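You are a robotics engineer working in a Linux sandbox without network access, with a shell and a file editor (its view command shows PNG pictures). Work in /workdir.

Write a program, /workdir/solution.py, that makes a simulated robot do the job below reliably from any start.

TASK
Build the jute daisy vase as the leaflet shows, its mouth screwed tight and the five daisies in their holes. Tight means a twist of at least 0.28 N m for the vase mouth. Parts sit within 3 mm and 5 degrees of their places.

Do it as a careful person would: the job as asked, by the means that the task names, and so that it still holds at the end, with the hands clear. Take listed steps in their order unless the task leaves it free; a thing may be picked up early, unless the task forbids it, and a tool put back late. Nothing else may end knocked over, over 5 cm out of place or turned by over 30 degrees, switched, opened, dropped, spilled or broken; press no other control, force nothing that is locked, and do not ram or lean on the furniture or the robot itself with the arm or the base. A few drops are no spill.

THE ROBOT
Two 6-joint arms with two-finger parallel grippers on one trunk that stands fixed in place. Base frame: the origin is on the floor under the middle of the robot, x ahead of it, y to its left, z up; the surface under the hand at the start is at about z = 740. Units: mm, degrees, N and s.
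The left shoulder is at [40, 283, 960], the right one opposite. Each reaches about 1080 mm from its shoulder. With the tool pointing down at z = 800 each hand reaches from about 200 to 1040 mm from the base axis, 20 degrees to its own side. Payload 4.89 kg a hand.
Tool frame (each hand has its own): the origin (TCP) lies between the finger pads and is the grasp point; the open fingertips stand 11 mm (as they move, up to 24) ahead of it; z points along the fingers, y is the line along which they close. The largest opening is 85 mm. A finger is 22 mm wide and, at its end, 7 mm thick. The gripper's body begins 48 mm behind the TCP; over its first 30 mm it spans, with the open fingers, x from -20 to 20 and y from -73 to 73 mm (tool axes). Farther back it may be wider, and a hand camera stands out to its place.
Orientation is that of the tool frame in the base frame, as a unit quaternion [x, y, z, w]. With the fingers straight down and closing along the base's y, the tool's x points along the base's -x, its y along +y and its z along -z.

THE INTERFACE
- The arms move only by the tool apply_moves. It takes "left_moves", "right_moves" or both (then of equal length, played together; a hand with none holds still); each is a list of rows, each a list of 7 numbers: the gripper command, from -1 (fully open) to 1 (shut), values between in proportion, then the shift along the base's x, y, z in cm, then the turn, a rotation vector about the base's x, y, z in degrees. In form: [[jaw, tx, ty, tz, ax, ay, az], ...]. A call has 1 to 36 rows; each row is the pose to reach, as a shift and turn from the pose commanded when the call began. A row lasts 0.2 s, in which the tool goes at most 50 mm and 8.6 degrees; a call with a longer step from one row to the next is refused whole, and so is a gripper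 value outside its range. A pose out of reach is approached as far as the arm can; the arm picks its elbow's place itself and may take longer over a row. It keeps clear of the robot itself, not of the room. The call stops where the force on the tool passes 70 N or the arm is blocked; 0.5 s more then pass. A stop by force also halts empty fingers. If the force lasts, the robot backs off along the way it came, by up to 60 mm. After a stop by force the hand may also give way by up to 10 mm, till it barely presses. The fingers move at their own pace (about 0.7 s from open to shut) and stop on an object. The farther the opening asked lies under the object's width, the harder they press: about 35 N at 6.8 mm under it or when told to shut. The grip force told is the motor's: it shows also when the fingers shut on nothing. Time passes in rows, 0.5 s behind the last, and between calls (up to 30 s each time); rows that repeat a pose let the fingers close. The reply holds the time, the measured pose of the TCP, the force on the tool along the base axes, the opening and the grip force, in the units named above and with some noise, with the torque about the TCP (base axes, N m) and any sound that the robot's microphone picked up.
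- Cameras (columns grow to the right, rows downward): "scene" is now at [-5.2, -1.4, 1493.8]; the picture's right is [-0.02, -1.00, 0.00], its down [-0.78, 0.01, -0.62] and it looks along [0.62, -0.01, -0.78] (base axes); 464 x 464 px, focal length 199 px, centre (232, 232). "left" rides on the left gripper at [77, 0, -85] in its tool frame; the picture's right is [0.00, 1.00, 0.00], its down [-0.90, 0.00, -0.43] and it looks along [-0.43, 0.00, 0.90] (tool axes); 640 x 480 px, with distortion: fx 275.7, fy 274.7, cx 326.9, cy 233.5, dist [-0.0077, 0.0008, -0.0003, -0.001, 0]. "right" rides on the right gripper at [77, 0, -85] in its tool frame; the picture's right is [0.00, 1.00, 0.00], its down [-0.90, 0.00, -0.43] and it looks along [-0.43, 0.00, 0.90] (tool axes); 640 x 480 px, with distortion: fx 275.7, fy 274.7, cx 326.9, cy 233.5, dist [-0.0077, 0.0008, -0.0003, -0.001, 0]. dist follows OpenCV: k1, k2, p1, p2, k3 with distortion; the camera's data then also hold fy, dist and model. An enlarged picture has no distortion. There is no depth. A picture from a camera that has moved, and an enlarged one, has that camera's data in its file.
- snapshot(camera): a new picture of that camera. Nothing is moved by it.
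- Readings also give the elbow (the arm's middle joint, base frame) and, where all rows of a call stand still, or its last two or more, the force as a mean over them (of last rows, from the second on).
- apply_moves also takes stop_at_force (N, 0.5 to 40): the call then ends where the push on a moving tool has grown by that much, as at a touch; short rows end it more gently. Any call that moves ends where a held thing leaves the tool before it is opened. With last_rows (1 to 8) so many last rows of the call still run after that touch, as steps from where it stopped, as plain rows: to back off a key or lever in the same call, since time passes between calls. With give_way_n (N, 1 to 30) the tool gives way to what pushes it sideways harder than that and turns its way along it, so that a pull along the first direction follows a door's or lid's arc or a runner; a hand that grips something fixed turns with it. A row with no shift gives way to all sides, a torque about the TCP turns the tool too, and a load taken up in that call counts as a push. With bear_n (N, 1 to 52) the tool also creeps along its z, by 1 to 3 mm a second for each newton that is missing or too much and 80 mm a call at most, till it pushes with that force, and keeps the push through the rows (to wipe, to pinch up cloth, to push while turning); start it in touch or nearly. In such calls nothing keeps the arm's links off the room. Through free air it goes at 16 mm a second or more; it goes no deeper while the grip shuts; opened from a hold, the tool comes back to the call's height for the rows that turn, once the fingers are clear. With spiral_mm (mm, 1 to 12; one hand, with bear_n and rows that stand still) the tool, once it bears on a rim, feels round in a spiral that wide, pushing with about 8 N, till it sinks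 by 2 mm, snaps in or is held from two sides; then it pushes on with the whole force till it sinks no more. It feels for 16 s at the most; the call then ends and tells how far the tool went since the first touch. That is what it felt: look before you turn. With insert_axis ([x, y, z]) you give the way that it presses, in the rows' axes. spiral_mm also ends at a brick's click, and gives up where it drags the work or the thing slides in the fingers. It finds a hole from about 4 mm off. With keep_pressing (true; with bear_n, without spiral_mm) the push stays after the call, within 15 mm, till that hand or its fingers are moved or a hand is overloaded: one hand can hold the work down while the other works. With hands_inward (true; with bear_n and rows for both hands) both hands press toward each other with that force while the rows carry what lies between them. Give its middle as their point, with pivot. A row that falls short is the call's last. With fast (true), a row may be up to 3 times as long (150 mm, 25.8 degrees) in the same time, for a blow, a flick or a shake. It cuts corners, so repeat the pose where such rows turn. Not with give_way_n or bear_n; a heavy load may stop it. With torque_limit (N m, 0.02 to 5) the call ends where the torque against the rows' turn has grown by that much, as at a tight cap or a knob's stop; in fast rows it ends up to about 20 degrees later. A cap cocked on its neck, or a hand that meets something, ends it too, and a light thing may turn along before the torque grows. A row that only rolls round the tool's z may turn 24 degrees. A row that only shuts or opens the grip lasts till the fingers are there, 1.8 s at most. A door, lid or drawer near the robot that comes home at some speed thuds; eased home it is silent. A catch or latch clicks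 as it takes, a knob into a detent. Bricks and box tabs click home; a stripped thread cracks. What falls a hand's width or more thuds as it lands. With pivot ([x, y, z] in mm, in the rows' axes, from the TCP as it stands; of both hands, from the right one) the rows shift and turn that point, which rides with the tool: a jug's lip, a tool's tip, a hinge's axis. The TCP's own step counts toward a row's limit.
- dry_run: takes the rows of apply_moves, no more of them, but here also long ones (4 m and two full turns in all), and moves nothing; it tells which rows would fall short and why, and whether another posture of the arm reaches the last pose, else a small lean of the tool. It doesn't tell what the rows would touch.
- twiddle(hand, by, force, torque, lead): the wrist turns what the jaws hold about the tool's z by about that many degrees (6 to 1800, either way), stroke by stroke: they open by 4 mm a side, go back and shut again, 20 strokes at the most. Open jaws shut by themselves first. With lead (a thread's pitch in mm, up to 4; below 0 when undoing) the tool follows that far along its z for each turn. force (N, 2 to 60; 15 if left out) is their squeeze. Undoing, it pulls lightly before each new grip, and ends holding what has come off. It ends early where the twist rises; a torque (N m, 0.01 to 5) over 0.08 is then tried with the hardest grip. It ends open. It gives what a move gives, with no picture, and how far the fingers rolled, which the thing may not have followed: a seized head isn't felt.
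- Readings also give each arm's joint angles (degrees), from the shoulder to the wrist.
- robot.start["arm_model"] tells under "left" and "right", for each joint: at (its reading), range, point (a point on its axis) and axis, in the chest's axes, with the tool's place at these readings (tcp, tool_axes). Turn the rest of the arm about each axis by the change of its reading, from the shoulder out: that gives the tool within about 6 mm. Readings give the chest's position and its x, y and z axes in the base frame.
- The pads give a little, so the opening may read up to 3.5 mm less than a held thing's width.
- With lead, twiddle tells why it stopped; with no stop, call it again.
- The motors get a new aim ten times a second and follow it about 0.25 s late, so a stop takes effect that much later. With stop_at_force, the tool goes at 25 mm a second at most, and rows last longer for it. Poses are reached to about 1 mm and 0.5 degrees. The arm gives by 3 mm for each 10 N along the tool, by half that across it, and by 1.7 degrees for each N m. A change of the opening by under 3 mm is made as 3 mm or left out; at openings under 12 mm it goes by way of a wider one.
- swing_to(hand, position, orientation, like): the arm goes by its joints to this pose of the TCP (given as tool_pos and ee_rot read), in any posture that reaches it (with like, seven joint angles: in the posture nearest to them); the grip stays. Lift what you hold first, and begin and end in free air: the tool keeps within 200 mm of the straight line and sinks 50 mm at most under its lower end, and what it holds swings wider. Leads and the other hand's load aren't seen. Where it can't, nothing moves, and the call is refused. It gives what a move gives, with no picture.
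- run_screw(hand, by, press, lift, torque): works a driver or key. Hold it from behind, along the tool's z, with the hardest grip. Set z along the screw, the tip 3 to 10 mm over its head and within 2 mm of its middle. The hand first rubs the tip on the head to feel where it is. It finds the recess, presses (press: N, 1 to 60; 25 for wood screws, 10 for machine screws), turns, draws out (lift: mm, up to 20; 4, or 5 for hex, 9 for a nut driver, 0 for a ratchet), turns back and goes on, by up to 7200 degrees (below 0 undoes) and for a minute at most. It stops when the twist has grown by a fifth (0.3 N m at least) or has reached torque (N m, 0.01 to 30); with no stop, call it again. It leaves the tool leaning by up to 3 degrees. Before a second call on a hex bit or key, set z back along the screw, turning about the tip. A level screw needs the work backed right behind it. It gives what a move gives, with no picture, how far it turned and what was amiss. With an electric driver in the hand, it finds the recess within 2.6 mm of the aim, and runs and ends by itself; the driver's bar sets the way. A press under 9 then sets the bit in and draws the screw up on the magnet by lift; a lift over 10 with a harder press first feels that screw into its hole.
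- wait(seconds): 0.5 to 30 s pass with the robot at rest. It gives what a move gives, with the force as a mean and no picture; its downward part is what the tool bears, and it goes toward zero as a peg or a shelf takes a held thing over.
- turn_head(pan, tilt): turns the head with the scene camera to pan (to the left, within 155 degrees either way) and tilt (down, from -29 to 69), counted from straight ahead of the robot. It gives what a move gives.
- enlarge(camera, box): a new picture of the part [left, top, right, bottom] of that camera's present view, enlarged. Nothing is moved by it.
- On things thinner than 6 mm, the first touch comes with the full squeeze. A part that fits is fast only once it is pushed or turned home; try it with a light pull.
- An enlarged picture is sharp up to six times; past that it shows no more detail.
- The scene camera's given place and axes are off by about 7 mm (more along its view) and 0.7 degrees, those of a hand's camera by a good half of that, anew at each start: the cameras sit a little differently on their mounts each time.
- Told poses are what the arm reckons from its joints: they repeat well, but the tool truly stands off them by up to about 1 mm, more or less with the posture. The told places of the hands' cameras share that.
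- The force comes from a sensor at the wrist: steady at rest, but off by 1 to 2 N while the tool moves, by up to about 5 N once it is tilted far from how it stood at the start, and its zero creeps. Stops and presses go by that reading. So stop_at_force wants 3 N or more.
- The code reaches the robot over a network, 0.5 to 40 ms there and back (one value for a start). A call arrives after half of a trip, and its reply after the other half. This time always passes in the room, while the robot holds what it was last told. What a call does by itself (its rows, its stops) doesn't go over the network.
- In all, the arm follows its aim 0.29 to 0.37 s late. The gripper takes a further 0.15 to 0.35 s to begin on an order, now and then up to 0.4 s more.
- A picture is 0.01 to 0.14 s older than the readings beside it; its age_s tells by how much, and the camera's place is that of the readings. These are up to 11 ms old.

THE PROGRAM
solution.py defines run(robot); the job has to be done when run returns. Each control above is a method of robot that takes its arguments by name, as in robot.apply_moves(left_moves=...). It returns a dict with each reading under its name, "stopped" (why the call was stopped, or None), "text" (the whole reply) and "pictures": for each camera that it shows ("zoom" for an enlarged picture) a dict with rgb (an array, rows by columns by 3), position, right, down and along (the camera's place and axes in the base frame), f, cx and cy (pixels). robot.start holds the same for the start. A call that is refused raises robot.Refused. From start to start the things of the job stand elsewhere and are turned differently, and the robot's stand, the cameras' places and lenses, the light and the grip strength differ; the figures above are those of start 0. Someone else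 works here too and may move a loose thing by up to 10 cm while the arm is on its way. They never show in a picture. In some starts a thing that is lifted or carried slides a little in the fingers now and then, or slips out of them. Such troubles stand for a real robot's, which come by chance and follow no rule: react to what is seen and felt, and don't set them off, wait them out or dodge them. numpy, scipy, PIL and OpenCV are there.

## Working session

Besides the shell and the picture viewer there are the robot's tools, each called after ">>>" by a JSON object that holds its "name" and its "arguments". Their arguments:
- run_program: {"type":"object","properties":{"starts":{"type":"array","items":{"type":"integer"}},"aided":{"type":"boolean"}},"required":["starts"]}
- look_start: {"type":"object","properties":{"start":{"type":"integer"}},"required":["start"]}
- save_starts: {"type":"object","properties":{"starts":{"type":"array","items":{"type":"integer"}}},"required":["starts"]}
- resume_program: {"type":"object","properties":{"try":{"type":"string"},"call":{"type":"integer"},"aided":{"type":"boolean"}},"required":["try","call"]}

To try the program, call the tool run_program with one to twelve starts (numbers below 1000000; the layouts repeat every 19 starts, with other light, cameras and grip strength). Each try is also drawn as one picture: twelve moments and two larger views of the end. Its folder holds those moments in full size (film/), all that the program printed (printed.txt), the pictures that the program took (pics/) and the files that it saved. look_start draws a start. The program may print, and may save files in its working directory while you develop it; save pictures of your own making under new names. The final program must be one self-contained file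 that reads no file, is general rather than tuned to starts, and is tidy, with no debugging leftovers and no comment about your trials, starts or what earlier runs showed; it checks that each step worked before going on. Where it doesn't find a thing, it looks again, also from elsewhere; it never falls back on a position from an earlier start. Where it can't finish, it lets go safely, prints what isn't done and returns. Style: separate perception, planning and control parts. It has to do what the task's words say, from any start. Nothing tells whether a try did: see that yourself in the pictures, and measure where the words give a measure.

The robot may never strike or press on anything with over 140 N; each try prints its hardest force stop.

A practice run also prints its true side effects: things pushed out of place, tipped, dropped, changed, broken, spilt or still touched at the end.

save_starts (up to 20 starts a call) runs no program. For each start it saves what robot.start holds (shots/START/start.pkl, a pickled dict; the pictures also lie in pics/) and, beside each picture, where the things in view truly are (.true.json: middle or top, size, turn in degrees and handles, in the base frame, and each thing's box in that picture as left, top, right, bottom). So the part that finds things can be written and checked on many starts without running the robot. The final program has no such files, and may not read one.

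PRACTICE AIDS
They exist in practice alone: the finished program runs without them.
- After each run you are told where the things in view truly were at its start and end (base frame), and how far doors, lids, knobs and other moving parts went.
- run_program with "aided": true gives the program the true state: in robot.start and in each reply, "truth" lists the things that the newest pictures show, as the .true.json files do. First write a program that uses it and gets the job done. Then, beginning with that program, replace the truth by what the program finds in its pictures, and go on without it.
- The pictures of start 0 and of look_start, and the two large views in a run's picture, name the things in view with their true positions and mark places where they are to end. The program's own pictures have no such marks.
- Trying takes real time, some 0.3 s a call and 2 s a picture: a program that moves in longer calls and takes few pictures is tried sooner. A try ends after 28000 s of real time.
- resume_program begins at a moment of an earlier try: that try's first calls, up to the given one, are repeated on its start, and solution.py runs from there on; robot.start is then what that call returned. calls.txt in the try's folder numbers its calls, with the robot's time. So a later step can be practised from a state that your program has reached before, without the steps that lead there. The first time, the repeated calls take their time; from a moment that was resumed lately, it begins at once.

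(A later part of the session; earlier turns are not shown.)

```bash
cd /workdir && cat src/30_views.py src/32_edges.py src/34_fixtures.py
```

```text
# ======================================================================================
# Perception: pictures and camera calibration
# ======================================================================================

MOUNT = Pose([76.5, 0, -84.3], frame([-np.sin(np.radians(25.55)), 0, np.cos(np.radians(25.55))], Y))
HAND_FOCAL, HAND_CENTRE, HAND_SIZE = 275.2, np.array([326.9, 233.5]), np.array([640, 480])


@dataclass(eq=False)
class Camera:
    """What is known of a camera: how it sits off its told place, and how it shows the board's blue."""
    name: str
    correction: Pose = Pose()
    blue: np.ndarray = None

    def tint(self, rgb):
        level = np.log(rgb + 4) - self.blue
        return np.stack([level[..., 0] - level[..., 1], level[..., 2] - level[..., 1], level.mean(-1)], -1)


class View:
    """An undistorted picture with the place it was taken from."""

    def __init__(self, picture, camera):
        self.rgb = np.ascontiguousarray(picture["rgb"], np.float32)
        self.told = Pose(picture["position"], frame(picture["along"], picture["right"]))
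        self.f = float(picture["f"])
        self.centre = np.array([picture["cx"], picture["cy"]]) - 0.5
        self.camera = camera
        self.pose = self.told @ camera.correction
        self.valid = np.ones(self.rgb.shape[:2], np.float32)

    def seen_from(self, pose):
        """The same picture, with the camera taken to be at the given pose."""
        other = copy(self)
        other.pose, other.valid = pose, self.valid.copy()
        return other

    def project(self, points):
        v = self.pose.local(points)
        return v[..., :2] / np.maximum(v[..., 2:], 1e-3) * self.f + self.centre

    def ray(self, pixels):
        v = (np.asarray(pixels, float) - self.centre) / self.f
        return unit(np.concatenate([v, np.ones_like(v[..., :1])], -1) @ self.pose.rot.T)

    def pixel_size(self, point):
        return self.pose.local(point)[..., 2] / self.f

    def hide(self, points):
        """Marks the pixels that the hull of the given points covers as showing nothing."""
        points = points[self.pose.local(points)[:, 2] > 10]
        if len(points) > 2:
            cv2.fillConvexPoly(self.valid, cv2.convexHull(np.round(self.project(points)).astype(np.int32)), 0)

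    def hide_hand(self, tool, gap):
        for box in finger_boxes(gap) + list(HAND_BOXES[:2] if self.camera.name != "scene" else HAND_BOXES):
            self.hide(tool(box.surface()))

    def read(self, image, pixels):
        """The values of an image of this view at the given pixels; zero outside."""
        flat = np.asarray(pixels, np.float32).reshape(-1, 2)
        padded = np.zeros((-(-len(flat) // 1024) * 1024, 2), np.float32)
        padded[:len(flat)] = flat
        values = cv2.remap(image, padded.reshape(-1, 1024, 2), None, cv2.INTER_LINEAR)
        return values.reshape(-1, *image.shape[2:])[:len(flat)].reshape(*pixels.shape[:-1], *image.shape[2:])

    def sample(self, image, points):
        return self.read(image, self.project(points))

    def sees(self, points):
        return self.sample(self.valid, points) > 0.99


def plane_grid(centre, reach, step):
    x, y = np.meshgrid(*(np.arange(-r, r + step / 2, step) for r in reach), indexing="ij")
    return np.dstack([x, y, np.zeros_like(x)]) + centre


def seen_mean(views, images, points, least=1):
    """The mean of the images at the given points, over the views that show them."""
    seen = [view.sees(points) for view in views]
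    total = sum(view.sample(image, points) * shows for view, image, shows in zip(views, images, seen))
    return total / np.maximum(np.sum(seen, 0), least)


def matched_pixels(views, grid):
    """Pixel pairs that show the same spot, found in copies of the views laid flat on the grid."""
    flats = []
    for view in views:
        grey = cv2.GaussianBlur(np.log(view.sample(view.rgb, grid) + 20), (0, 0), 1.0)
        seen = cv2.erode(view.sees(grid).astype(np.uint8), np.ones((27, 27)), borderValue=0)
        flats.append((grey, seen))
    half, reach, pairs = 10, 24, []
    for (i, (a, seen_a)), (j, (b, seen_b)) in combinations(enumerate(flats), 2):
        both = seen_a & seen_b
        both[:half + reach] = both[-half - reach:] = both[:, :half + reach] = both[:, -half - reach:] = 0
        corners = cv2.goodFeaturesToTrack(a.mean(2), 120, 0.002, 9, mask=both, blockSize=9)
        for col, row in np.zeros((0, 2), int) if corners is None else corners[:, 0].astype(int):
            wide = half + reach
            score = cv2.matchTemplate(b[row - wide:row + wide + 1, col - wide:col + wide + 1],
                                      a[row - half:row + half + 1, col - half:col + half + 1], cv2.TM_CCOEFF_NORMED)
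            r, c = np.unravel_index(np.argmax(score), score.shape)
            if score[r, c] < 0.9 or not (0 < r < 2 * reach and 0 < c < 2 * reach):
                continue
            patch = score[r - 1:r + 2, c - 1:c + 2].astype(float)
            slope = np.array([patch[2, 1] - patch[0, 1], patch[1, 2] - patch[1, 0]]) / 2
            mixed = (patch[2, 2] + patch[0, 0] - patch[0, 2] - patch[2, 0]) / 4
            bend = -np.array([[np.diff(patch[:, 1], 2)[0], mixed], [mixed, np.diff(patch[1], 2)[0]]])
            if np.linalg.eigvalsh(bend)[0] < 0.004:
                continue
            shift = np.array([r, c]) - reach + np.linalg.solve(bend, slope)
            there = grid[row, col] + np.append(shift, 0) * norm(grid[0, 1] - grid[0, 0])
            pairs.append((i, j, views[i].project(grid[row, col]), views[j].project(there)))
    return pairs


def calibrate(views, grid):
    """Finds how each hand's camera sits off its told place, such that matched rays meet."""
    cameras = list(dict.fromkeys(view.camera for view in views))
    first, second, pixels_a, pixels_b = (np.array(column) for column in zip(*matched_pixels(views, grid)))
    local = [np.array([views[k].ray(p) @ views[k].pose.rot for k, p in zip(index, pixels)])
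             for index, pixels in ((first, pixels_a), (second, pixels_b))]

    def misses(v):
        mounts, slack = v[:6 * len(cameras)].reshape(-1, 6), v[6 * len(cameras):].reshape(-1, 6)
        poses = [view.told @ small_pose(mounts[cameras.index(view.camera)] + s) for view, s in zip(views, slack)]
        origins, rots = np.array([p.pos for p in poses]), np.array([p.rot for p in poses])
        across = unit(np.cross(np.einsum("nij,nj->ni", rots[first], local[0]),
                               np.einsum("nij,nj->ni", rots[second], local[1])))
        miss = np.sum((origins[first] - origins[second]) * across, 1) / 0.3
        return np.concatenate([miss / (1 + miss ** 2 / 2) ** 0.45, (mounts / [4, 4, 4, 0.5, 0.5, 0.5]).ravel(),
                               (slack / [0.3, 0.3, 0.3, 0.05, 0.05, 0.05]).ravel()])

    fit = least_squares(misses, np.zeros(6 * (len(cameras) + len(views))), max_nfev=60)
    for camera, mount in zip(cameras, fit.x.reshape(-1, 6)):
        camera.correction = small_pose(mount)


# ======================================================================================
# Perception: fitting outlines to the edges in pictures
# ======================================================================================

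# How the colour changes outward across an edge.
EITHER = np.zeros(3)
BRIGHTER = np.ones(3) / 3
LESS_GREEN = np.array([0.5, -1, 0.5])


def edge(points, along, outward, change):
    """Rows of a point, the edge's direction there, the direction across it, and its change of colour."""
    points = np.asarray(points, float)
    return np.hstack([points, *(np.broadcast_to(v, points.shape) for v in (along, outward, change))])


def line_edge(start, end, outward, change, count=10):
    return edge(np.linspace(start, end, count), unit(np.subtract(end, start)), outward, change)


def circle_edge(cylinder, z, change=EITHER):
    count = int(np.clip(2.4 * cylinder.radius, 12, 56))
    t = np.linspace(0, 2 * np.pi, count, endpoint=False)[:, None]
    outward = np.cos(t) * X + np.sin(t) * Y
    points = (cylinder.radius - cylinder.bevel) * outward + [cylinder.x, cylinder.y, z]
    return edge(points, np.cos(t) * Y - np.sin(t) * X, outward, change)


def side_edges(cylinder, eye, change):
    """The two straight lines of a cylinder's silhouette."""
    length, away = cylinder.high - cylinder.low, np.hypot(eye[0], eye[1])
    if away <= cylinder.radius or length < 4:
        return np.zeros((0, 12))
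    facing, spread = np.degrees([np.arctan2(eye[1], eye[0]), np.arccos(cylinder.radius / away)])
    return np.vstack([line_edge(cylinder.radius * out + (cylinder.low + 3) * Z,
                                cylinder.radius * out + (cylinder.high - 3) * Z, out, change, int(length / 3))
                      for out in (heading(facing - spread), heading(facing + spread))])


def outline_of(kind, eye):
    """The edges of a part that show from a given place; both are in the part's frame."""
    rows = []
    for body in kind.bodies:
        if kind.shape == "daisy" and body is not kind.bodies[0]:
            across = unit(np.cross(Z, eye) + 1e-9)
            rows += [side_edges(body, eye, LESS_GREEN), edge([body.low * Z] * 4, across, -Z, LESS_GREEN)]
        else:
            rows += [circle_edge(body, body.low), circle_edge(body, body.high), side_edges(body, eye, EITHER)]
    for bore in kind.bores:
        if kind.shape == "block":
            rows.append(circle_edge(bore, bore.high, BRIGHTER))
        else:
            rows += [circle_edge(bore, bore.high), circle_edge(bore, bore.low)][:1 + (kind.shape == "ring")]
    rows = np.vstack(rows)
    sight = rows[:, None, :3] + unit(eye - rows[:, :3])[:, None] * np.geomspace(1.5, 110, 22)[:, None]
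    inside = np.any([replace(body, radius=body.radius - body.bevel).distance(sight) < -0.1 for body in kind.bodies], 0)
    for bore in kind.bores:
        inside &= bore.distance(sight) > 0.1
    return rows[~inside.any(1)]


def find_edges(view, edges, reach):
    """For each outline point: the pixel of the best edge within reach, the edge's direction and its strength."""
    points, change = edges[:, :3], edges[:, None, 9:]
    pixels = view.project(points)
    tangents = unit(view.project(points + 0.1 * edges[:, 3:6]) - pixels + 1e-12)
    normals = tangents[:, ::-1] * [1, -1]
    normals *= np.where(np.sum(normals * (view.project(points + 0.1 * edges[:, 6:9]) - pixels), 1) < 0, -1, 1)[:, None]
    span = float(np.clip(reach / np.median(view.pixel_size(points)), 2, 60))
    steps = np.arange(-np.ceil(span) - 4, np.ceil(span) + 4.1, 0.5)
    lines = pixels[:, None] + normals[:, None] * steps[:, None]
    profile = view.read(view.rgb, lines + np.array([-1.3, 0, 1.3])[:, None, None, None] * tangents[:, None]).mean(0)
    slope = 2 * ndimage.gaussian_filter1d(profile, 2.2, axis=1, order=1)
    response = np.where(change.any(2), np.sum(slope * change, 2), np.sqrt(np.mean(slope ** 2, 2)))
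    level = ndimage.uniform_filter1d(profile.mean(2), 13, axis=1) + 25
    peak = (response[:, 1:-1] >= response[:, :-2]) & (response[:, 1:-1] > response[:, 2:])
    merit = np.sqrt(np.maximum(response / level, 0))[:, 1:-1] * peak * np.exp(-(steps[1:-1] / span) ** 2)
    merit[:, np.abs(steps[1:-1]) > span] = 0
    rows, best = np.arange(len(points)), merit.argmax(1) + 1
    before, at, after = (response[rows, best + k] for k in (-1, 0, 1))
    offset = steps[best] + np.clip(0.25 * (after - before) / np.maximum(2 * at - before - after, 1e-6), -0.5, 0.5)
    visible = np.min([view.read(view.valid, pixels + k * normals) for k in (-3, 3)], 0) > 0.99
    strength = np.where(merit.max(1) > 0, at / level[rows, best], 0)
    return pixels + normals * offset[:, None], tangents, np.where(visible, strength, np.nan)


def fit_pose(views, outline, start, spread, reaches, axes=None):
    """Moves a thing till outline(eye) lies on edges in all views.

    spread tells how far it may be off in three shifts and three turns about the given axes, else its own.
    Returns the pose and the share of the visible outline that has found an edge close by.
    """
    axes = start.rot if axes is None else axes
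    pose, drift, support = start, np.zeros(6), 0.0
    scale_of = np.array(spread) * [1, 1, 1, *np.radians([1, 1, 1])]
    for reach in reaches:
        rows = []
        for view in views:
            edges = outline(pose.local(view.pose.pos))
            edges = np.hstack([pose(edges[:, :3]), edges[:, 3:6] @ pose.rot.T, edges[:, 6:9] @ pose.rot.T, edges[:, 9:]])
            found, tangents, strength = find_edges(view, edges, reach)
            across = unit(np.cross(view.ray(found), view.ray(found + tangents)))
            points = edges[:, :3]
            rows.append(np.column_stack([across @ axes, np.cross(points - pose.pos, across) @ axes,
                                         np.sum(across * (points - view.pose.pos), 1), view.pixel_size(points), strength]))
        rows = np.vstack(rows)
        total, rows = len(rows), rows[np.isfinite(rows[:, 8])]
        slopes, miss, size = rows[:, :6] * scale_of, rows[:, 6], rows[:, 7]
        trust, scale = np.clip(rows[:, 8] / 0.016 - 0.5, 0, 1), np.maximum(0.25 * reach, 0.7 * size)
        step = np.zeros(6)
        for _ in range(5):
            weight = trust / (1 + ((miss + slopes @ step) / scale) ** 2) ** 1.5 / scale ** 2
            step = -np.linalg.solve(slopes.T @ (slopes * weight[:, None]) + np.eye(6), slopes.T @ (miss * weight) + drift)
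        drift, move = drift + step, step * scale_of
        pose = Pose(pose.pos + axes @ move[:3], cv2.Rodrigues(axes @ move[3:])[0] @ pose.rot)
        close = np.abs(miss + slopes @ step) < np.maximum(0.45, 0.9 * size)
        support = np.sum(trust * close) / max(len(rows), 0.3 * total)
    return pose, support


def fit_part(views, kind, start, spread, reaches, axes=None, above=-np.inf):
    """Fits a part's outline, leaving out what lies below the given height of its own frame."""
    def outline(eye):
        rows = outline_of(kind, eye)
        return rows[rows[:, 2] > above]

    return Part(kind, *fit_pose(views, outline, start, spread, reaches, axes))


def refine_by_fingers(camera, views):
    """Improves a hand camera's place with the outline of the open finger pads in its own pictures."""
    half, ahead = MAX_GAP / 2 + 0.1, tip_ahead(MAX_GAP)
    pads = np.vstack([part for s in (1, -1) for part in (
        line_edge([-11, s * half, -18], [-11, s * half, ahead - 6], -X, BRIGHTER),
        line_edge([-6, s * half, ahead], [5, s * half, ahead], Z, BRIGHTER),
        line_edge([9.7, s * (half + 0.7), ahead - 1.5], [9.7, s * (half + 5), ahead - 1.5], Z, BRIGHTER))])
    mount = MOUNT @ camera.correction
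    bare = [view.seen_from(mount) for view in views]
    for view in bare:
        view.valid[:] = 1
    seen, support = fit_pose(bare, lambda eye: pads, Pose(), [0.3, 0.3, 3, 0, 0, 0], (4, 2, 1, 0.6))
    if support > 0.4:
        camera.correction = MOUNT.inverse() @ mount.shifted(-seen.pos)


# ======================================================================================
# Perception: the board, the vase's foot and the leaflet
# ======================================================================================

def blueness(view, low, high):
    smooth = cv2.GaussianBlur(view.rgb, (0, 0), 0.8) + 4
    return np.clip(np.log(smooth[..., 2] / smooth[..., 0]), low, high) / (high - low) - low / (high - low)


def best_match(views, images, around, reach, yaws, patches, step):
    """The level pose near a point where weighted patches (box, weight) gather most of the images."""
    best, best_score = None, -np.inf
    span = np.max([np.abs([box.low, box.high]) for box, _ in patches], (0, 1))[:2]
    cells = plane_grid(np.zeros(3), np.ceil(span / step) * step, step)
    inside = [box.distance(cells) <= 0 for box, _ in patches]
    kernel = sum(mask * weight / mask.sum() for mask, (_, weight) in zip(inside, patches)).astype(np.float32)
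    for yaw in yaws:
        points = Pose(around, turn(Z, yaw))(plane_grid(np.zeros(3), span + reach + step, step))
        scores = cv2.matchTemplate(seen_mean(views, images, points).astype(np.float32), kernel, cv2.TM_CCORR)
        row, col = np.unravel_index(np.argmax(scores), scores.shape)
        if scores[row, col] > best_score:
            best_score = scores[row, col]
            best = Pose(points[row + kernel.shape[0] // 2, col + kernel.shape[1] // 2], turn(Z, yaw))
    return best, best_score


def board_outline(eye):
    """The edges of the board's top that stand clear against the table."""
    corners = np.array([[x, y, 0] for x, y in ((-1, -1), (1, -1), (1, 1), (-1, 1))]) * BOARD.high
    return np.vstack([line_edge(a, b, unit(a + b), np.array([0.5, 0, -0.5]), int(norm(b - a) / 11))
                      for a, b in zip(corners, np.roll(corners, 1, 0)) if (eye - a) @ (a + b) < 0])


def find_board(views, around, reach, yaws):
    grown = Box(np.subtract(BOARD.low, 25), np.add(BOARD.high, 25))
    pose, score = best_match(views, [blueness(view, -0.15, 0.25) for view in views], at_height(around, BOARD_Z),
                             reach, yaws, [(BOARD, 4.0), (grown, -4.0)], 4.0)
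    return pose if score > 0.3 else None


def fit_board(views, start):
    return fit_pose(views, board_outline, start, [6, 6, 0, 0, 0, 2], (10, 6, 4, 2, 1.5))[0]


def measure_blue(camera, views, board):
    points = board(plane_grid(np.zeros(3), (100, 320), 5.0))
    colours = np.vstack([view.sample(view.rgb, points)[view.sees(points)] for view in views])
    camera.blue = np.median(np.log(colours + 4), 0)


def find_leaflet(views, board):
    """The leaflet's lower edge, where its white face begins behind the wood of the table."""
    half = LEAFLET.high[1]
    patches = [(Box((2, -half, -1), (12, half, 1)), 1.0), (Box((-14, -half, -1), (-2, half, 1)), -1.0),
               (Box((2, half + 5, -1), (12, half + 35, 1)), -0.15), (Box((2, -half - 35, -1), (12, -half - 5, 1)), -0.15)]
    levels = [view.camera.blue[2] - view.camera.blue[0] for view in views]
    images = [blueness(view, level - 0.75, level - 0.5) for view, level in zip(views, levels)]
    pose, score = best_match(views, images, at_height(board([230, 0, 0]), TABLE_Z), (105, 260),
                             np.arange(-24, 25, 1.0), patches, 3.0)
    if score < 0.3:
        return None
    lower_edge = line_edge([0, -half + 10, 0], [0, half - 10, 0], X, np.array([0, 0, 1.0]), 40)
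    return fit_pose(views, lambda eye: lower_edge, pose, [3, 0, 0, 0, 0, 1], (5, 3, 2))[0]
```

```bash
cd /workdir && cat src/36_parts.py src/38_close.py
```

```text
# ======================================================================================
# Perception: finding the loose parts
# ======================================================================================

COARSE_TO_FINE = (7, 5, 3.5, 2.5, 1.5, 1)


def tint_miss(views, part):
    """How unlike its kind's colour the top of a round part looks, in standard deviations."""
    kind = part.kind
    radius = {"ring": (kind.radius + 12.3) / 2, "mouth": 27.6, "block": 11}[kind.shape]
    points = part.pose([radius * heading(a) + kind.top * Z for a in range(0, 360, 20)])
    tints = [np.median(view.camera.tint(view.sample(view.rgb, points[seen])), 0)
             for view in views for seen in [view.sees(points)] if seen.mean() > 0.5]
    spread = [0.06 + 0.1 * abs(kind.tint[0] - 0.2), 0.07, 0.25]
    return float(np.median(norm((np.array(tints) - kind.tint) / spread))) if tints else 9.0


def peaks(scores, apart, least):
    rows, cols = np.nonzero((scores == ndimage.maximum_filter(scores, apart)) & (scores > least))
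    return sorted(zip(rows, cols), key=lambda at: -scores[at])


def round_spots(views, world, centre, reach):
    """Places that edges run round on all sides, the clearest first."""
    step = 1.25
    grid = plane_grid(at_height(centre, BOARD_Z + 16), np.add(reach, 35), step)
    total, count = np.zeros(grid.shape[:2], complex), np.zeros(grid.shape[:2])
    for view in views:
        flat = cv2.GaussianBlur(np.log(view.sample(view.rgb, grid) + 20), (0, 0), 1.0)
        twice = np.sum((np.gradient(flat, axis=0) + 1j * np.gradient(flat, axis=1)) ** 2, 2)
        seen = cv2.erode(view.sees(grid).astype(np.uint8), np.ones((7, 7)))
        total, count = total + seen * twice / (np.abs(twice) + 0.04 ** 2), count + seen
    total /= np.maximum(count, 1)
    cells = plane_grid(np.zeros(3), (30, 30), step)
    bearing, away = np.arctan2(cells[..., 1], cells[..., 0]), norm(cells)
    sectors = []
    for k in range(6):
        mask = (away > 12) & (away < 31) & (np.floor(bearing / np.pi * 3) % 6 == k)
        sectors.append(sum(cv2.filter2D(layer, -1, mask * wave(2 * bearing) / mask.sum())
                           for layer, wave in ((total.real.copy(), np.cos), (total.imag.copy(), np.sin))))
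    scores = np.sort(sectors, 0)[:4].mean(0) * (np.min(world.fixture_distances(grid), 0) > 5)
    return [grid[at] for at in peaks(scores, 25, 0.06)[:22]]


def resting_poses(world, kind, spot):
    """The ways in which a round part may stand at a spot: level, or leaning off the board's edge."""
    local = world.board.local(spot)
    beyond = np.abs(local[:2]) - BOARD.high[:2]
    side = np.argmax(beyond)
    outward = world.board.rot[:, side] * np.sign(local[side])
    if beyond[side] < 8:
        yield Pose(at_height(spot, BOARD_Z - kind.bottom))
    if beyond[side] > 12:
        yield Pose(at_height(spot, TABLE_Z - kind.bottom))
    if -6 < beyond[side] < 32:
        for lean in (11, 23):
            yield Pose(at_height(spot, TABLE_Z + 5.5 - kind.bottom), turn(np.cross(Z, outward), lean))


def spun_onto_holes(views, pose):
    """The block's pose, turned about its axis so that the outer holes lie on the dark spots."""
    options = [pose @ Pose(rot=turn(Z, spin)) for spin in range(0, 90, 3)]
    holes = np.array([option([[*at, BLOCK.top] for at in HOLES.values()]) for option in options])
    shades = [cv2.GaussianBlur(view.rgb.mean(2), (0, 0), 1.2 / max(view.pixel_size(pose.pos), 0.1)) for view in views]
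    return options[np.argmin(seen_mean(views, shades, holes).sum(1))]


def fit_round(views, kind, start):
    if kind is BLOCK:
        rough = fit_part(views, replace(BLOCK, bores=()), start, [5, 5, 2, 4, 4, 0], COARSE_TO_FINE[:4])
        return fit_part(views, kind, spun_onto_holes(views, rough.pose), [2, 2, 2, 3, 3, 5], COARSE_TO_FINE[3:])
    return fit_part(views, kind, start, [5, 5, 2, 4, 4, 0], COARSE_TO_FINE)


def showing(views, point, most=4):
    """The views that show a point best."""
    return sorted((view for view in views if view.sees(point[None])[0]), key=lambda v: norm(v.pose.pos - point))[:most]


def round_candidates(views, world, kinds, centre, reach):
    for spot in round_spots(views, world, centre, reach):
        near = showing(views, spot)
        for kind in kinds if len(near) > 1 else ():
            for start in resting_poses(world, kind, spot):
                if tint_miss(near, Part(kind, start)) < 4.5:
                    part = fit_round(near, kind, start)
                    part.score -= 0.1 * max(tint_miss(near, part) - 1.2, 0)
                    yield part


@lru_cache(maxsize=48)
def likeness(view, wanted=None):
    """For each pixel, how much it has the wanted tint, or without one, the green of a stem."""
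    tint = view.camera.tint(cv2.GaussianBlur(view.rgb, (0, 0), 0.8)).astype(np.float32)
    if wanted is None:
        return np.clip(np.minimum(0.30 - tint[..., 0], -0.15 - tint[..., 1]) / 0.2, 0, 1)
    spread = [0.06 + 0.22 * abs(wanted[0] - 0.2), 0.09, 0.8]
    return np.exp(-np.sum(((tint - wanted) / spread) ** 2, -1) / 2).astype(np.float32)


def stem_lines(views, world, centre, reach):
    """The ends of the straight runs of points that are green in the views."""
    images = [likeness(view) for view in views]
    grid = plane_grid(at_height(centre, 0), reach, 2.0).reshape(-1, 3)
    points = np.vstack([(grid + z * Z)[seen_mean(views, images, grid + z * Z, 2) > 0.48]
                        for z in np.arange(TABLE_Z + 1, BOARD_Z + 100, 2.0)])
    points = points[world.distance(points) > -1]
    weights = seen_mean(views, images, points, 2) ** 4 if len(points) else None
    rng = np.random.default_rng(0)
    for _ in range(12):
        if len(points) < 10:
            return
        firsts = points[rng.choice(len(points), 200, p=weights / weights.sum())]
        apart = norm(firsts[:, None] - points)
        seconds = points[np.argmax(((apart > 12) & (apart < 50)) * weights * rng.random(apart.shape), 1)]
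        runs = []
        for first, way in zip(firsts, unit(seconds - firsts + 1e-6)):
            on_line = np.nonzero(norm(np.cross(points - first, way)) < 2.8)[0]
            on_line = on_line[np.argsort(points[on_line] @ way)]
            runs += np.split(on_line, np.nonzero(np.diff(points[on_line] @ way) > 7)[0] + 1)
        run = points[max(runs, key=lambda indices: weights[indices].sum())]
        middle = run.mean(0)
        way = np.linalg.svd(run - middle, full_matrices=False)[2][0]
        low, high = np.percentile((run - middle) @ way, [1, 99])
        if high - low > 12:
            yield middle + low * way, middle + high * way
        along = np.clip((points - middle) @ way, low - 6, high + 6)
        rest = norm(points - middle - along[:, None] * way) > 8
        points, weights = points[rest], weights[rest]


def daisy_match(views, kind, heads, ups):
    """How well the colours in the views suit a daisy at each of the given heads and directions."""
    across = unit(np.cross(ups, [0.3, 0.5, 0.8]))
    around = np.array([heading(a) for a in range(0, 360, 30)])
    rim = (kind.radius - 1.8) * (around[:, :1] * across[:, None] + around[:, 1:2] * np.cross(ups, across)[:, None])
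    petals = heads[:, None] + rim + np.resize([3, -3], (12, 1)) * ups[:, None]
    depths = np.append(np.linspace(-9, kind.bottom + 2.5, 12), kind.bottom - np.array([2.5, 5]))
    stems = heads[:, None] + depths[:, None] * ups[:, None]
    green, weight = 0, 0
    for view in views:
        sight = unit(view.pose.pos - stems)
        behind = np.sum((heads[:, None] - stems) * sight, -1) > 0
        hidden = behind & (norm(np.cross(heads[:, None] - stems, sight)) < kind.radius)
        shown = view.sees(stems) & ~hidden
        green, weight = green + shown * view.sample(likeness(view), stems), weight + shown
    stem = (green[:, :12].sum(1) + 1.5) / (weight[:, :12].sum(1) + 3)
    overrun = green[:, 12:].sum(1) / np.maximum(weight[:, 12:].sum(1), 2)
    head = seen_mean(views, [likeness(view, kind.tint) for view in views], petals, 2).mean(1)
    return np.sqrt(head * np.maximum(stem - 0.2 * overrun, 0))


def settle_daisy(views, kind, start, spread=4.0):
    """The pose near the start whose colours suit a daisy best."""
    rng = np.random.default_rng(0)
    ends = np.array([start.pos, start(kind.bottom * Z)])
    for size in spread * np.array([1, 0.8, 0.6, 0.4, 0.25]):
        slide = rng.normal(0, size, (200, 1, 1)) * start.axis
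        tries = ends + rng.normal(0, size, (200, 2, 3)) * 0.7 + slide
        scores = daisy_match(views, kind, tries[:, 0], unit(tries[:, 0] - tries[:, 1]))
        ends = tries[np.argsort(scores)[-10:]].mean(0)
    return Part(kind, Pose(ends[0], frame(ends[0] - ends[1])), scores.max())


def fit_daisy(views, kind, start, sunk=0.0, spread=4.0):
    """The daisy near the start; so much of its stem may be sunk in a hole."""
    head, stem = kind.bodies
    shown = replace(kind, bodies=(head, replace(stem, low=stem.low + sunk)))
    rough = settle_daisy(views, shown, start, spread)
    if rough.score < 0.3:
        return Part(kind, rough.pose, 0.0)
    fine = fit_part(views, shown, rough.pose, [2, 2, 2, 3, 3, 0], COARSE_TO_FINE[2:])
    match = daisy_match(views, shown, fine.pose.pos[None], fine.pose.axis[None])[0]
    return Part(kind, fine.pose, np.sqrt(fine.score * match))


def daisy_candidates(views, world, kinds, centre, reach):
    starts = [(kind, Pose(world.board([*hole, RACK.high[2] - RACK_HOLE_DEPTH - kind.bottom])), RACK_HOLE_DEPTH)
              for hole in RACK_HOLES for kind in kinds]
    for ends in stem_lines(views, world, centre, reach):
        for (tip, neck), kind in product((ends, ends[::-1]), kinds):
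            up = unit(neck - tip)
            heads = [tip - up * (kind.bottom + 1), neck + 6 * up]
            if norm(heads[0] - tip) > norm(heads[1] - tip) - 15:
                starts += [(kind, Pose(head, frame(up)), 0) for head in heads[:1 + (norm(heads[0] - heads[1]) > 6)]]
    for kind, start, sunk in starts:
        near = showing(views, start.pos, 5)
        if len(near) > 1 and daisy_match(near, kind, start.pos[None], start.axis[None])[0] > 0.1:
            yield fit_daisy(near, kind, start, sunk, 1.5 if sunk else 4.0)


def choose(candidates, wanted, least=0.35):
    """The best of the candidates that don't overlap, no more of a kind than wanted."""
    wanted, chosen = list(wanted), []
    for part in sorted(candidates, key=lambda p: -p.score):
        core = part.pose([0 * Z, 0.6 * part.kind.bottom * Z])
        if part.score > least and part.kind in wanted and all(other.distance(core).min() > 1.5 for other in chosen):
            wanted.remove(part.kind)
            chosen.append(part)
    return chosen


def without(views, hulls):
    """Copies of the views in which the given things are blanked out."""
    copies = [view.seen_from(view.pose) for view in views]
    for view, hull in product(copies, hulls):
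        view.hide(hull)
    return copies


def find_parts(views, world, wanted, centre, reach):
    """Those of the wanted kinds that the views show within reach of the centre."""
    rounds = [kind for kind in ROUND_KINDS if kind in wanted]
    daisies = [kind for kind in DAISY_KINDS if kind in wanted]
    world = replace(world, loose=[part for part in world.loose if part.kind not in wanted])
    post = world.post.pose(Cylinder(-POST_HEIGHT + 20, 0, 15).surface())
    views = without(views, [post, *(hull for part in world.built for hull in part.hulls())])
    found = choose(round_candidates(views, world, rounds, centre, reach), wanted) if rounds else []
    if daisies:
        world.loose += found
        green = [part.hulls(2)[0] for part in world.loose if part.kind is RINGS[0]]
        found += choose(daisy_candidates(without(views, green), world, daisies, centre, reach), wanted)
    return found


# ======================================================================================
# Perception: close looks at one part
# ======================================================================================

FINE = (3, 2, 1.2, 0.8, 0.5)
SURE = 0.45


def refit(views, part):
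    """A loose part, fitted anew near where it was seen."""
    if part.kind.shape == "daisy":
        upright = part.pose.axis[2] > 0.95
        return fit_daisy(views, part.kind, part.pose, RACK_HOLE_DEPTH if upright else 0.0, 2.5)
    rough = fit_round(views, part.kind, part.pose)
    fine = fit_part(views, part.kind, rough.pose, [1, 1, 1, 2, 2, 2 * (part.kind is BLOCK)], FINE[2:])
    fine.score -= 0.1 * max(tint_miss(views, fine) - 3, 0)
    return fine


def fit_base(view, base, spread):
    """The post's top, the mouth or the block, fitted sideways in one view."""
    above = {"post": -8, "mouth": 0, "block": 2}[base.kind.shape]
    reaches = (2 * spread, *FINE)
    return fit_part([view], base.kind, base.pose, [spread, spread, 0, 0, 0, 0], reaches, above=above)


def fit_held(views, held, tool):
    """A part in the fingers, which may have slid or swung between the pads."""
    kind, start = held.kind, tool @ held.pose
    axes = frame(start.axis, np.cross(tool.rot[:, 1], start.axis))
    if kind.shape == "daisy":
        fits = (fit_daisy(views, kind, start, 0.0, spread) for spread in (2, 6, 12))
    else:
        guesses = product((0, 12, -12, 28, -28), ((0, 0), (0, 7), (6, 0), (-6, 0)))
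        starts = (start.turned(turn(axes[:, 1], swing), start.pos).shifted(tool.rot @ [x, 0, z]) for swing, (x, z) in guesses)
        fits = (fit_part(views, kind, pose, [3, 1, 3, 1.5, 5, 4 * (kind is BLOCK)], (4, *FINE), axes) for pose in starts)
    best = next(fits)
    for other in fits:
        if best.score > 0.68:
            break
        best = other if other.score > best.score else best
    if kind.shape == "daisy":
        best.pose = fit_part(views, kind, best.pose, [1, 1, 1, 2, 2, 0], FINE[2:]).pose
        best.pose = Pose(best.pose.pos, turn_onto(start.axis, best.pose.axis) @ start.rot)
    return best


def fit_built(views, kind, seat):
    """A part that should sit in its seat, but may have stuck higher up."""
    if kind.shape == "daisy":
        starts = (seat.shifted(rise * Z) for rise in (0, 9))
        return max((fit_daisy(views, kind, start, HOLE_DEPTH, 2.0) for start in starts), key=lambda part: part.score)
    spread = [1, 1, 4, 1.5, 1.5, 4 * (kind is BLOCK)]
    above = {"ring": 0, "mouth": -4, "block": 2}[kind.shape]
    bare = replace(kind, bores=kind.bores[:{"ring": 0, "mouth": 1, "block": 5}[kind.shape]])
    fits = [fit_part(views, bare, seat.shifted(rise * Z), spread, FINE, above=above) for rise in (0, 6, 13)]
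    best = max(fits, key=lambda part: part.score - 0.01 * abs(part.pose.pos[2] - seat.pos[2]))
    best = Part(kind, best.pose, best.score)
    best.score -= 0.1 * max(tint_miss(views, best) - 3, 0)
    return best


def align_scene_camera(view, board):
    """Finds how the head's camera sits off its told place, from the board's outline in its picture."""
    anchor = view.told
    inward = anchor.inverse() @ board

    def outline(eye):
        rows = board_outline(board.local(anchor.pos))
        return np.hstack([inward(rows[:, :3]), rows[:, 3:6] @ inward.rot.T, rows[:, 6:9] @ inward.rot.T, rows[:, 9:]])

    seen, _ = fit_pose([view], outline, anchor, [5, 5, 8, 0.8, 0.8, 0.8], (45, 30, 18, 10, 6, 4))
    view.camera.correction = seen.inverse() @ anchor
    view.pose = view.told @ view.camera.correction
```

```bash
cd /workdir && cat src/50_motion.py src/52_grasps.py
```

```text
# ======================================================================================
# Planning: the arm's reach, clearances and routes
# ======================================================================================

LEFT, RIGHT = 1, -1
DOWN = frame(-Z, -X)
UPPER_ARM, FOREARM, WRIST_OFFSET, WRIST_LINK, TOOL_LENGTH = 425.0, 392.2, 133.9, 99.7, 242.0
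ROLL_LIMIT = 171.0
ROW_SHIFT, ROW_TURN = 45.0, 8.0


def shoulder(side):
    return np.array([60.0, 420.0 * side, 960.0])


class Posture:
    """How an arm stands, elbow up, for each of some tool poses."""

    def __init__(self, side, poses):
        self.pos, self.rot = np.array([p.pos for p in poses]), np.array([p.rot for p in poses])
        axis = self.rot[:, :, 2]
        wrist = self.pos - TOOL_LENGTH * axis
        dx, dy, _ = (wrist - shoulder(side)).T
        yaw = np.arctan2(dy, dx) + np.arcsin(side * WRIST_OFFSET / np.maximum(np.hypot(dx, dy), WRIST_OFFSET))
        forward = np.column_stack([np.cos(yaw), np.sin(yaw), 0 * yaw])
        sideways = np.cross(Z, forward)
        self.link = unit(np.cross(axis, sideways) + 1e-9)
        self.roll = np.degrees(np.arctan2(np.sum(np.cross(self.rot[:, :, 0], self.link) * axis, 1),
                                          -np.sum(self.rot[:, :, 0] * self.link, 1)))
        joint = wrist - WRIST_LINK * self.link
        out, up = np.sum((joint - shoulder(side)) * forward, 1), joint[:, 2] - shoulder(side)[2]
        self.stretch = np.hypot(out, up)
        self.reachable = ((out > 150) & (self.stretch < UPPER_ARM + FOREARM - 8) & (np.abs(self.roll) < ROLL_LIMIT)
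                          & (np.abs(np.sum(axis * sideways, 1)) < 0.95))
        bend = np.arccos(np.clip((FOREARM ** 2 + self.stretch ** 2 - UPPER_ARM ** 2) / (2 * FOREARM * self.stretch), -1, 1))
        slope = (np.arctan2(up, out) - bend)[:, None]
        to_elbow, outer = -np.cos(slope) * forward - np.sin(slope) * Z, joint + 127 * side * sideways
        self.knuckles = np.stack([wrist + 55 * axis, wrist, wrist - 25 * axis, joint, (joint + outer) / 2, outer,
                                  outer + 90 * to_elbow, outer + 180 * to_elbow], 1)


@lru_cache(maxsize=16)
def hand_points(gap):
    """Points on the fingers and on the rest of the hand, in the tool frame."""
    fingers = [box.surface(7.5 if k < 4 else 13) for k, box in enumerate(finger_boxes(gap))]
    return np.vstack(fingers), np.vstack([box.surface(20) for box in HAND_BOXES])


def clearances(world, posture, gap, without=(), load=None):
    """For each pose, a row with its distances from the things around."""
    def placed(points):
        return points @ posture.rot.transpose(0, 2, 1) + posture.pos[:, None]

    fingers, body = hand_points(round(gap))
    rows = [world.distances(placed(fingers), without).min(2), world.distances(placed(body), without).min(2) - 2,
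            world.distances(posture.knuckles, without).min(2) - 65]
    if load is not None:
        rows.append(world.distances(placed(np.vstack(load.hulls())), without).min(2))
    return np.vstack(rows).T


def room(world, side, poses, gap, without=(), load=None):
    """The least clearance of each pose; far below zero if the arm can't reach it."""
    posture = Posture(side, poses)
    return np.where(posture.reachable, clearances(world, posture, gap, without, load).min(1), -999.0)


def glide(side, start, goal, shift=ROW_SHIFT):
    """Rows along a straight line, turning the way that keeps the last joint within its range."""
    rolls = Posture(side, [start, goal]).roll

    def between(count):
        shares = np.arange(1, count + 1) / count
        poses = [Pose(start.pos + t * (goal.pos - start.pos), frame(start.axis + t * (goal.axis - start.axis)))
                 for t in shares]
        spins = rolls[0] + shares * (rolls[1] - rolls[0]) - Posture(side, poses).roll
        return [pose @ Pose(rot=turn(Z, spin)) for pose, spin in zip(poses, spins)]

    rough = [start] + between(10)
    angle = 10 * max(norm(rotation_vector(b.rot @ a.rot.T)) for a, b in zip(rough, rough[1:]))
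    return between(int(max(norm(goal.pos - start.pos) / shift, angle / ROW_TURN)) + 1)


def route(world, side, start, goal, gap, load=None):
    """Rows that take the tool clear of everything to the goal, or None."""
    margin = min(14.0, *(room(world, side, [start, goal], gap, load=load) - 1.5))
    ways = [[goal]]
    for lift, back in sorted(product((0, 35, 70, 110, 160), (0, 110, 220)), key=lambda o: 2 * o[0] + 1.2 * o[1]):
        height = max(start.pos[2], goal.pos[2]) + lift
        a, b = (Pose(at_height(pose.pos, height), pose.rot) for pose in (start, goal))
        ways.append([a, b, goal] if back == 0 else [a, a.shifted(-back * X), b.shifted(-back * X), b, goal])
    for way in ways:
        legs = [(a, b) for a, b in zip([start] + way, way) if not np.allclose(a.pos, b.pos) or a.rot is not b.rot]
        dense = [pose for a, b in legs for pose in glide(side, a, b, 12.0)]
        if not dense or room(world, side, dense, gap, load=load).min() > max(margin, -20):
            return [pose for a, b in legs for pose in glide(side, a, b)] or [goal]
    return None


def nearest_free(world, side, pose, gap, margin=20.0):
    """The pose itself or one shifted up, back or toward the arm's own side, that has room."""
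    shifts = sorted(product((0, -40, -80, -130), (0, 40 * side, 80 * side, 130 * side), (0, 30, 60, 100)), key=norm)
    options = [pose.shifted(np.array(shift, float)) for shift in shifts]
    free = np.nonzero(room(world, side, options, gap) > margin)[0]
    return options[free[0]] if len(free) else None


def camera_pose(place, target, yaw):
    """The tool pose that has the camera at a place, with the target in the part of its picture that is free."""
    rot = turn(Z, yaw) @ DOWN
    rot = turn_onto(rot @ turn(Y, -7) @ Z, target - place) @ rot
    return Pose(place - rot @ MOUNT.pos, rot)


def survey_poses(side, centre):
    """Four views over one half of the board, from all its sides."""
    views = (((10, 400), (0, 300), -90), ((-130, 310), (-25, 290), 0), ((-130, 70), (-25, 100), 0), ((10, 90), (0, 170), 90))
    return [camera_pose(centre + [place[0], side * place[1], 320], centre + [aim[0], side * aim[1], 0], side * yaw)
            for place, aim, yaw in views]


def look_poses(world, side, tool, target, gap):
    """Two poses near a tool pose, from which the camera sees the target from different sides."""
    options, costs = [], []
    for upright, back, ahead, aside in product((0, 0.5, 1), (115, 160), (0, 45, -35), (-55, 0, 55)):
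        rot = turn_onto(tool.axis, unit(tool.axis - upright * (tool.axis + Z))) @ tool.rot
        options.append(Pose(target - rot @ [ahead, aside, back], rot))
        costs.append(12 * abs(upright - 0.5) + 0.3 * (back - 115) + 0.3 * abs(ahead))
    eyes = np.array([option(MOUNT.pos) for option in options])
    sight = target + unit(eyes - target)[:, None] * np.linspace(35, 190, 16)[:, None]
    costs = np.array(costs) + 60 * (world.distance(sight).min(1) < 14) + 999 * (room(world, side, options, gap) < 15)
    worth = 4 * np.minimum(angle_between((eyes - target)[:, None], eyes - target), 28) - costs - costs[:, None]
    pair = np.unravel_index(np.argmax(worth), worth.shape)
    return [options[k] for k in pair] if worth[pair] > -500 else None


# ======================================================================================
# Planning: grasps and places
# ======================================================================================

APPROACH = 38.0
TIP_DEPTHS = {"ring": (6, 3), "mouth": (5, 2), "block": (-3.5, -6), "daisy": (8, 5, 2.5)}


@dataclass
class Grasp:
    side: int
    tool: Pose
    width: float
    opening: float
    slant: float         # from the tool's z to the part's downward axis, toward the camera's side
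    cost: float


@dataclass
class Plan:
    grasp: Grasp
    goal: Pose           # of the part
    builds: bool         # else the part is only put down where it can be taken better


def grip_ways(kind, any_way):
    """The tool's slant and twist against the part, with the sites for the fingertips that go with them.

    A site is the width gripped, a height on the part's axis, depth and slide of the tips from there, and a cost.
    """
    body = kind.bodies[0]
    sites = [(2 * body.radius, (body.low + body.high) / 2, depth, 0, 0.4 * k)
             for k, depth in enumerate(TIP_DEPTHS[kind.shape])]
    if any_way and kind.shape == "daisy":
        stem = kind.bodies[1]
        sites += [(2 * stem.radius, height, depth, slide, 1 + 0.01 * abs(height) + 0.1 * abs(slide))
                  for height in (-22, stem.low + 12) for depth, slide in ((4, 0), (2, -6), (2, 6))]
        faces = [(body.high - body.low, 0, -4.5, slide, 1.5 + 0.1 * abs(slide)) for slide in (0, -5, 5)]
        yield from ((90, twist, faces) for twist in (90, -90))
    yield from ((slant, 0, sites) for slant in range(-180, 180, 10))


def slant_cost(kind, slant, any_way):
    """How badly a grasp at this slant suits building the part in, or putting it down."""
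    if any_way:
        lean = abs(abs(slant) - 80) if kind.shape == "daisy" else abs(slant)
        return (lean / 45) ** 2 if lean <= 60 else np.inf
    if kind.shape == "daisy":
        return ((slant - 50) / 25) ** 2 if 20 <= slant <= 80 else np.inf
    return (slant / 12) ** 2 if abs(slant) <= 30 else np.inf


def grasps(world, side, part, any_way, near=None):
    """The grasps that have room, the best first."""
    kind, options = part.kind, []
    base = frame(-part.pose.axis, Z if abs(part.pose.axis[2]) < 0.99 else X)
    spins = range(0, 360, 30 if any_way and abs(part.pose.axis[2]) > 0.9 else 10)
    for (slant, twist, sites), spin in product(grip_ways(kind, any_way), spins):
        rot = base @ turn(Z, spin) @ turn(Y, -slant) @ turn(Z, twist)
        lean, bank = np.degrees([np.arccos(np.clip(-rot[2, 2], -1, 1)), np.arcsin(np.clip(rot[2, 1], -1, 1))])
        cost = slant_cost(kind, slant, any_way) + (lean / 45) ** 2 + (bank / 20) ** 2
        if lean > 62 or abs(bank) > 42 or cost == np.inf:
            continue
        if near is not None:
            cost += norm(rotation_vector(rot @ near.rot.T)) / 60
        for (width, height, depth, slide, extra), spare in product(sites, (16, 9)):
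            tool = Pose(part.pose(height * Z) + rot @ [slide, 0, depth - tip_ahead(width)], rot)
            options.append(Grasp(side, tool, width, width + spare, slant, cost + extra + 0.6 * (spare < 16)))
    if not options:
        return []
    posture = Posture(side, [grasp.tool for grasp in options])
    for grasp, roll, stretch in zip(options, posture.roll, posture.stretch):
        grasp.cost += (abs(roll) / 150) ** 4 + (stretch / 790) ** 12
    options = [grasp for grasp, ok in zip(options, posture.reachable) if ok]
    for backed, shut in ((0, True), (0, False), (12, False), (APPROACH, False)):
        kept = []
        for gap in {grasp.width if shut else grasp.opening for grasp in options}:
            group = [grasp for grasp in options if (grasp.width if shut else grasp.opening) == gap]
            posture = Posture(side, [grasp.tool @ Pose(-backed * Z) for grasp in group])
            rows = clearances(world, posture, gap, [part] if shut else [])
            for grasp, row, ok in zip(group, rows, posture.reachable):
                if ok and row.min() > 1.2:
                    grasp.cost += (backed == 0) * 3 * np.exp(-row / 2.5).sum()
                    kept.append(grasp)
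        options = kept
    return sorted(options, key=lambda grasp: grasp.cost)


def free_seat(world, step, side):
    """Where this step's part is to sit; of two free holes, the one that is harder to reach later."""
    base = world.base_of(step)
    seats = [base.pose @ Pose(place) for place in step.places]
    taken = [part.pose(part.kind.bottom * Z) for part in world.built if part.kind is step.kind]
    seats = [seat for seat in seats if all(norm((seat.pos - tip)[:2]) > 10 for tip in taken)]
    return max(seats, key=lambda seat: norm(seat.pos - shoulder(side)))


def hover_shift(world, kind, seat, tool):
    """From the seat to where the held part and what it goes on can be seen in one picture."""
    up = (world.vase_top() + 9 - seat.pos[2] - kind.bottom) * Z
    if kind.shape == "daisy":
        return up
    return up + 6 * Z - unit(at_height(tool.rot[:, 0], 0)) * (kind.radius + (34 if kind is BLOCK else 20))


def lowest_stand(world, side, tool, gap):
    """How far above this pose the hand has to stay for want of room."""
    lifts = np.arange(0, 70, 1.0)
    free = room(world, side, [tool.shifted(lift * Z) for lift in lifts], gap) > 2.5
    return lifts[free][0] if free.any() else np.inf


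def seat_spin(world, side, held, width, seat, roll):
    """The seat turned about its axis as suits the hand best, or None. held is in the tool frame."""
    kind = held.kind
    options = [seat @ Pose(rot=turn(Z, spin)) for spin in range(0, 360, 90 if kind is BLOCK else 10)]
    tools = [option @ held.pose.inverse() for option in options]
    posture = Posture(side, tools)
    costs = np.abs(posture.roll - roll) / 200 + (np.abs(posture.roll) / 150) ** 4
    if kind.shape == "daisy":
        off_side = angle_between(-posture.rot[:, :, 1], side * X)
        costs += np.where(off_side < 42, (off_side / 20) ** 2, np.inf)
    costs[~posture.reachable] = np.inf
    for k in np.argsort(costs)[:np.isfinite(costs).sum()]:
        tool = tools[k]
        low = tool.shifted(max(0, world.post.pose.pos[2] - 50 - seat.pos[2]) * Z) if kind.shape == "ring" else tool
        hover = tool.shifted(hover_shift(world, kind, seat, tool))
        poses = [low.shifted(2 * Z), low @ Pose(-APPROACH * Z), hover]
        if room(world, side, poses, width + 9).min() > 2:
            return options[k]
    return None


def resting_places(world, kind, without):
    """Level spots with much room around them that both hands reach, with the ways to lie there."""
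    spots = world.board(plane_grid([-60, 0, 0], (150, 300), 20.0).reshape(-1, 3))
    beyond = (np.abs(world.board.local(spots)[:, :2]) - BOARD.high[:2]).max(1)
    spots[beyond > 0, 2] = TABLE_Z
    size = max(kind.radius, (kind.top - kind.bottom) / 2)
    space = world.distances(spots + 12 * Z, without)[1:].min(0) - size
    stretch = np.max([Posture(side, [Pose(spot, DOWN) for spot in spots]).stretch for side in (LEFT, RIGHT)], 0)
    worth = np.minimum(space, 75) - 0.3 * np.maximum(stretch - 700, 0) - 0.04 * norm(spots - world.board.pos)
    worth -= 999 * (np.abs(beyond) < size + 8)
    for spot in spots[np.argsort(-worth)[:3]]:
        if kind.shape != "daisy":
            yield [Pose(spot - kind.bottom * Z)]
            continue
        head, stem = kind.bodies
        rise = np.arctan2(head.radius - stem.radius, stem.high - stem.low)
        ups = [np.cos(rise) * heading(yaw) + np.sin(rise) * Z for yaw in range(0, 360, 30)]
        yield [Pose(at_height(spot + size * up, spot[2] + head.radius + 0.5), frame(up, Z)) for up in ups]


def rest_pose(world, side, held, width, without=()):
    """A pose in which the held part can be put down the right way up, or lying, or None."""
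    for poses in resting_places(world, held.kind, without):
        options = [(pose @ Pose(rot=turn(Z, spin))).shifted(drop * Z)
                   for pose in poses for spin in range(0, 360, 15) for drop in (0, 4)]
        tools = [option @ held.pose.inverse() for option in options]
        posture = Posture(side, tools)
        costs = (angle_between(posture.rot[:, :, 2], -Z) / 45) ** 2 + (posture.rot[:, 2, 1] / 0.2) ** 2
        costs += (posture.roll / 150) ** 4 + np.resize([0, 1], len(options))
        order = [k for k in np.argsort(costs) if posture.reachable[k] and costs[k] < 9][:40]
        if order:
            free = np.min([room(world, side, [tools[k] for k in order], gap, without) for gap in (width, width + 12)], 0)
            if free.max() > 1.5:
                return options[order[np.argmax(free > 1.5)]]
    return None


def first_distinct(options, count):
    """The first grasps of the list that differ in slant, width or depth."""
    distinct = {}
    for grasp in options:
        distinct.setdefault((grasp.slant, grasp.width, round(grasp.tool.pos[2] / 4)), grasp)
    return list(distinct.values())[:count]


def plan_move(world, step, part, sides, near=None):
    """How to build a part in; if it can't be taken so, how to put it down where it can."""
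    others = replace(world, loose=[other for other in world.loose if other is not part])
    for builds in (True, False) if step else (False,):
        options = [grasp for side in sides for grasp in first_distinct(grasps(world, side, part, not builds, near), 25)]
        for grasp in sorted(options, key=lambda g: g.cost + 0.5 * sides.index(g.side)):
            held, side = Part(part.kind, grasp.tool.inverse() @ part.pose), grasp.side
            if builds:
                roll = Posture(side, [grasp.tool]).roll[0]
                goal = seat_spin(others, side, held, grasp.width, free_seat(world, step, side), roll)
            else:
                goal = rest_pose(others, side, held, grasp.width)
            if goal is not None:
                return Plan(grasp, goal, builds)
    return None
```

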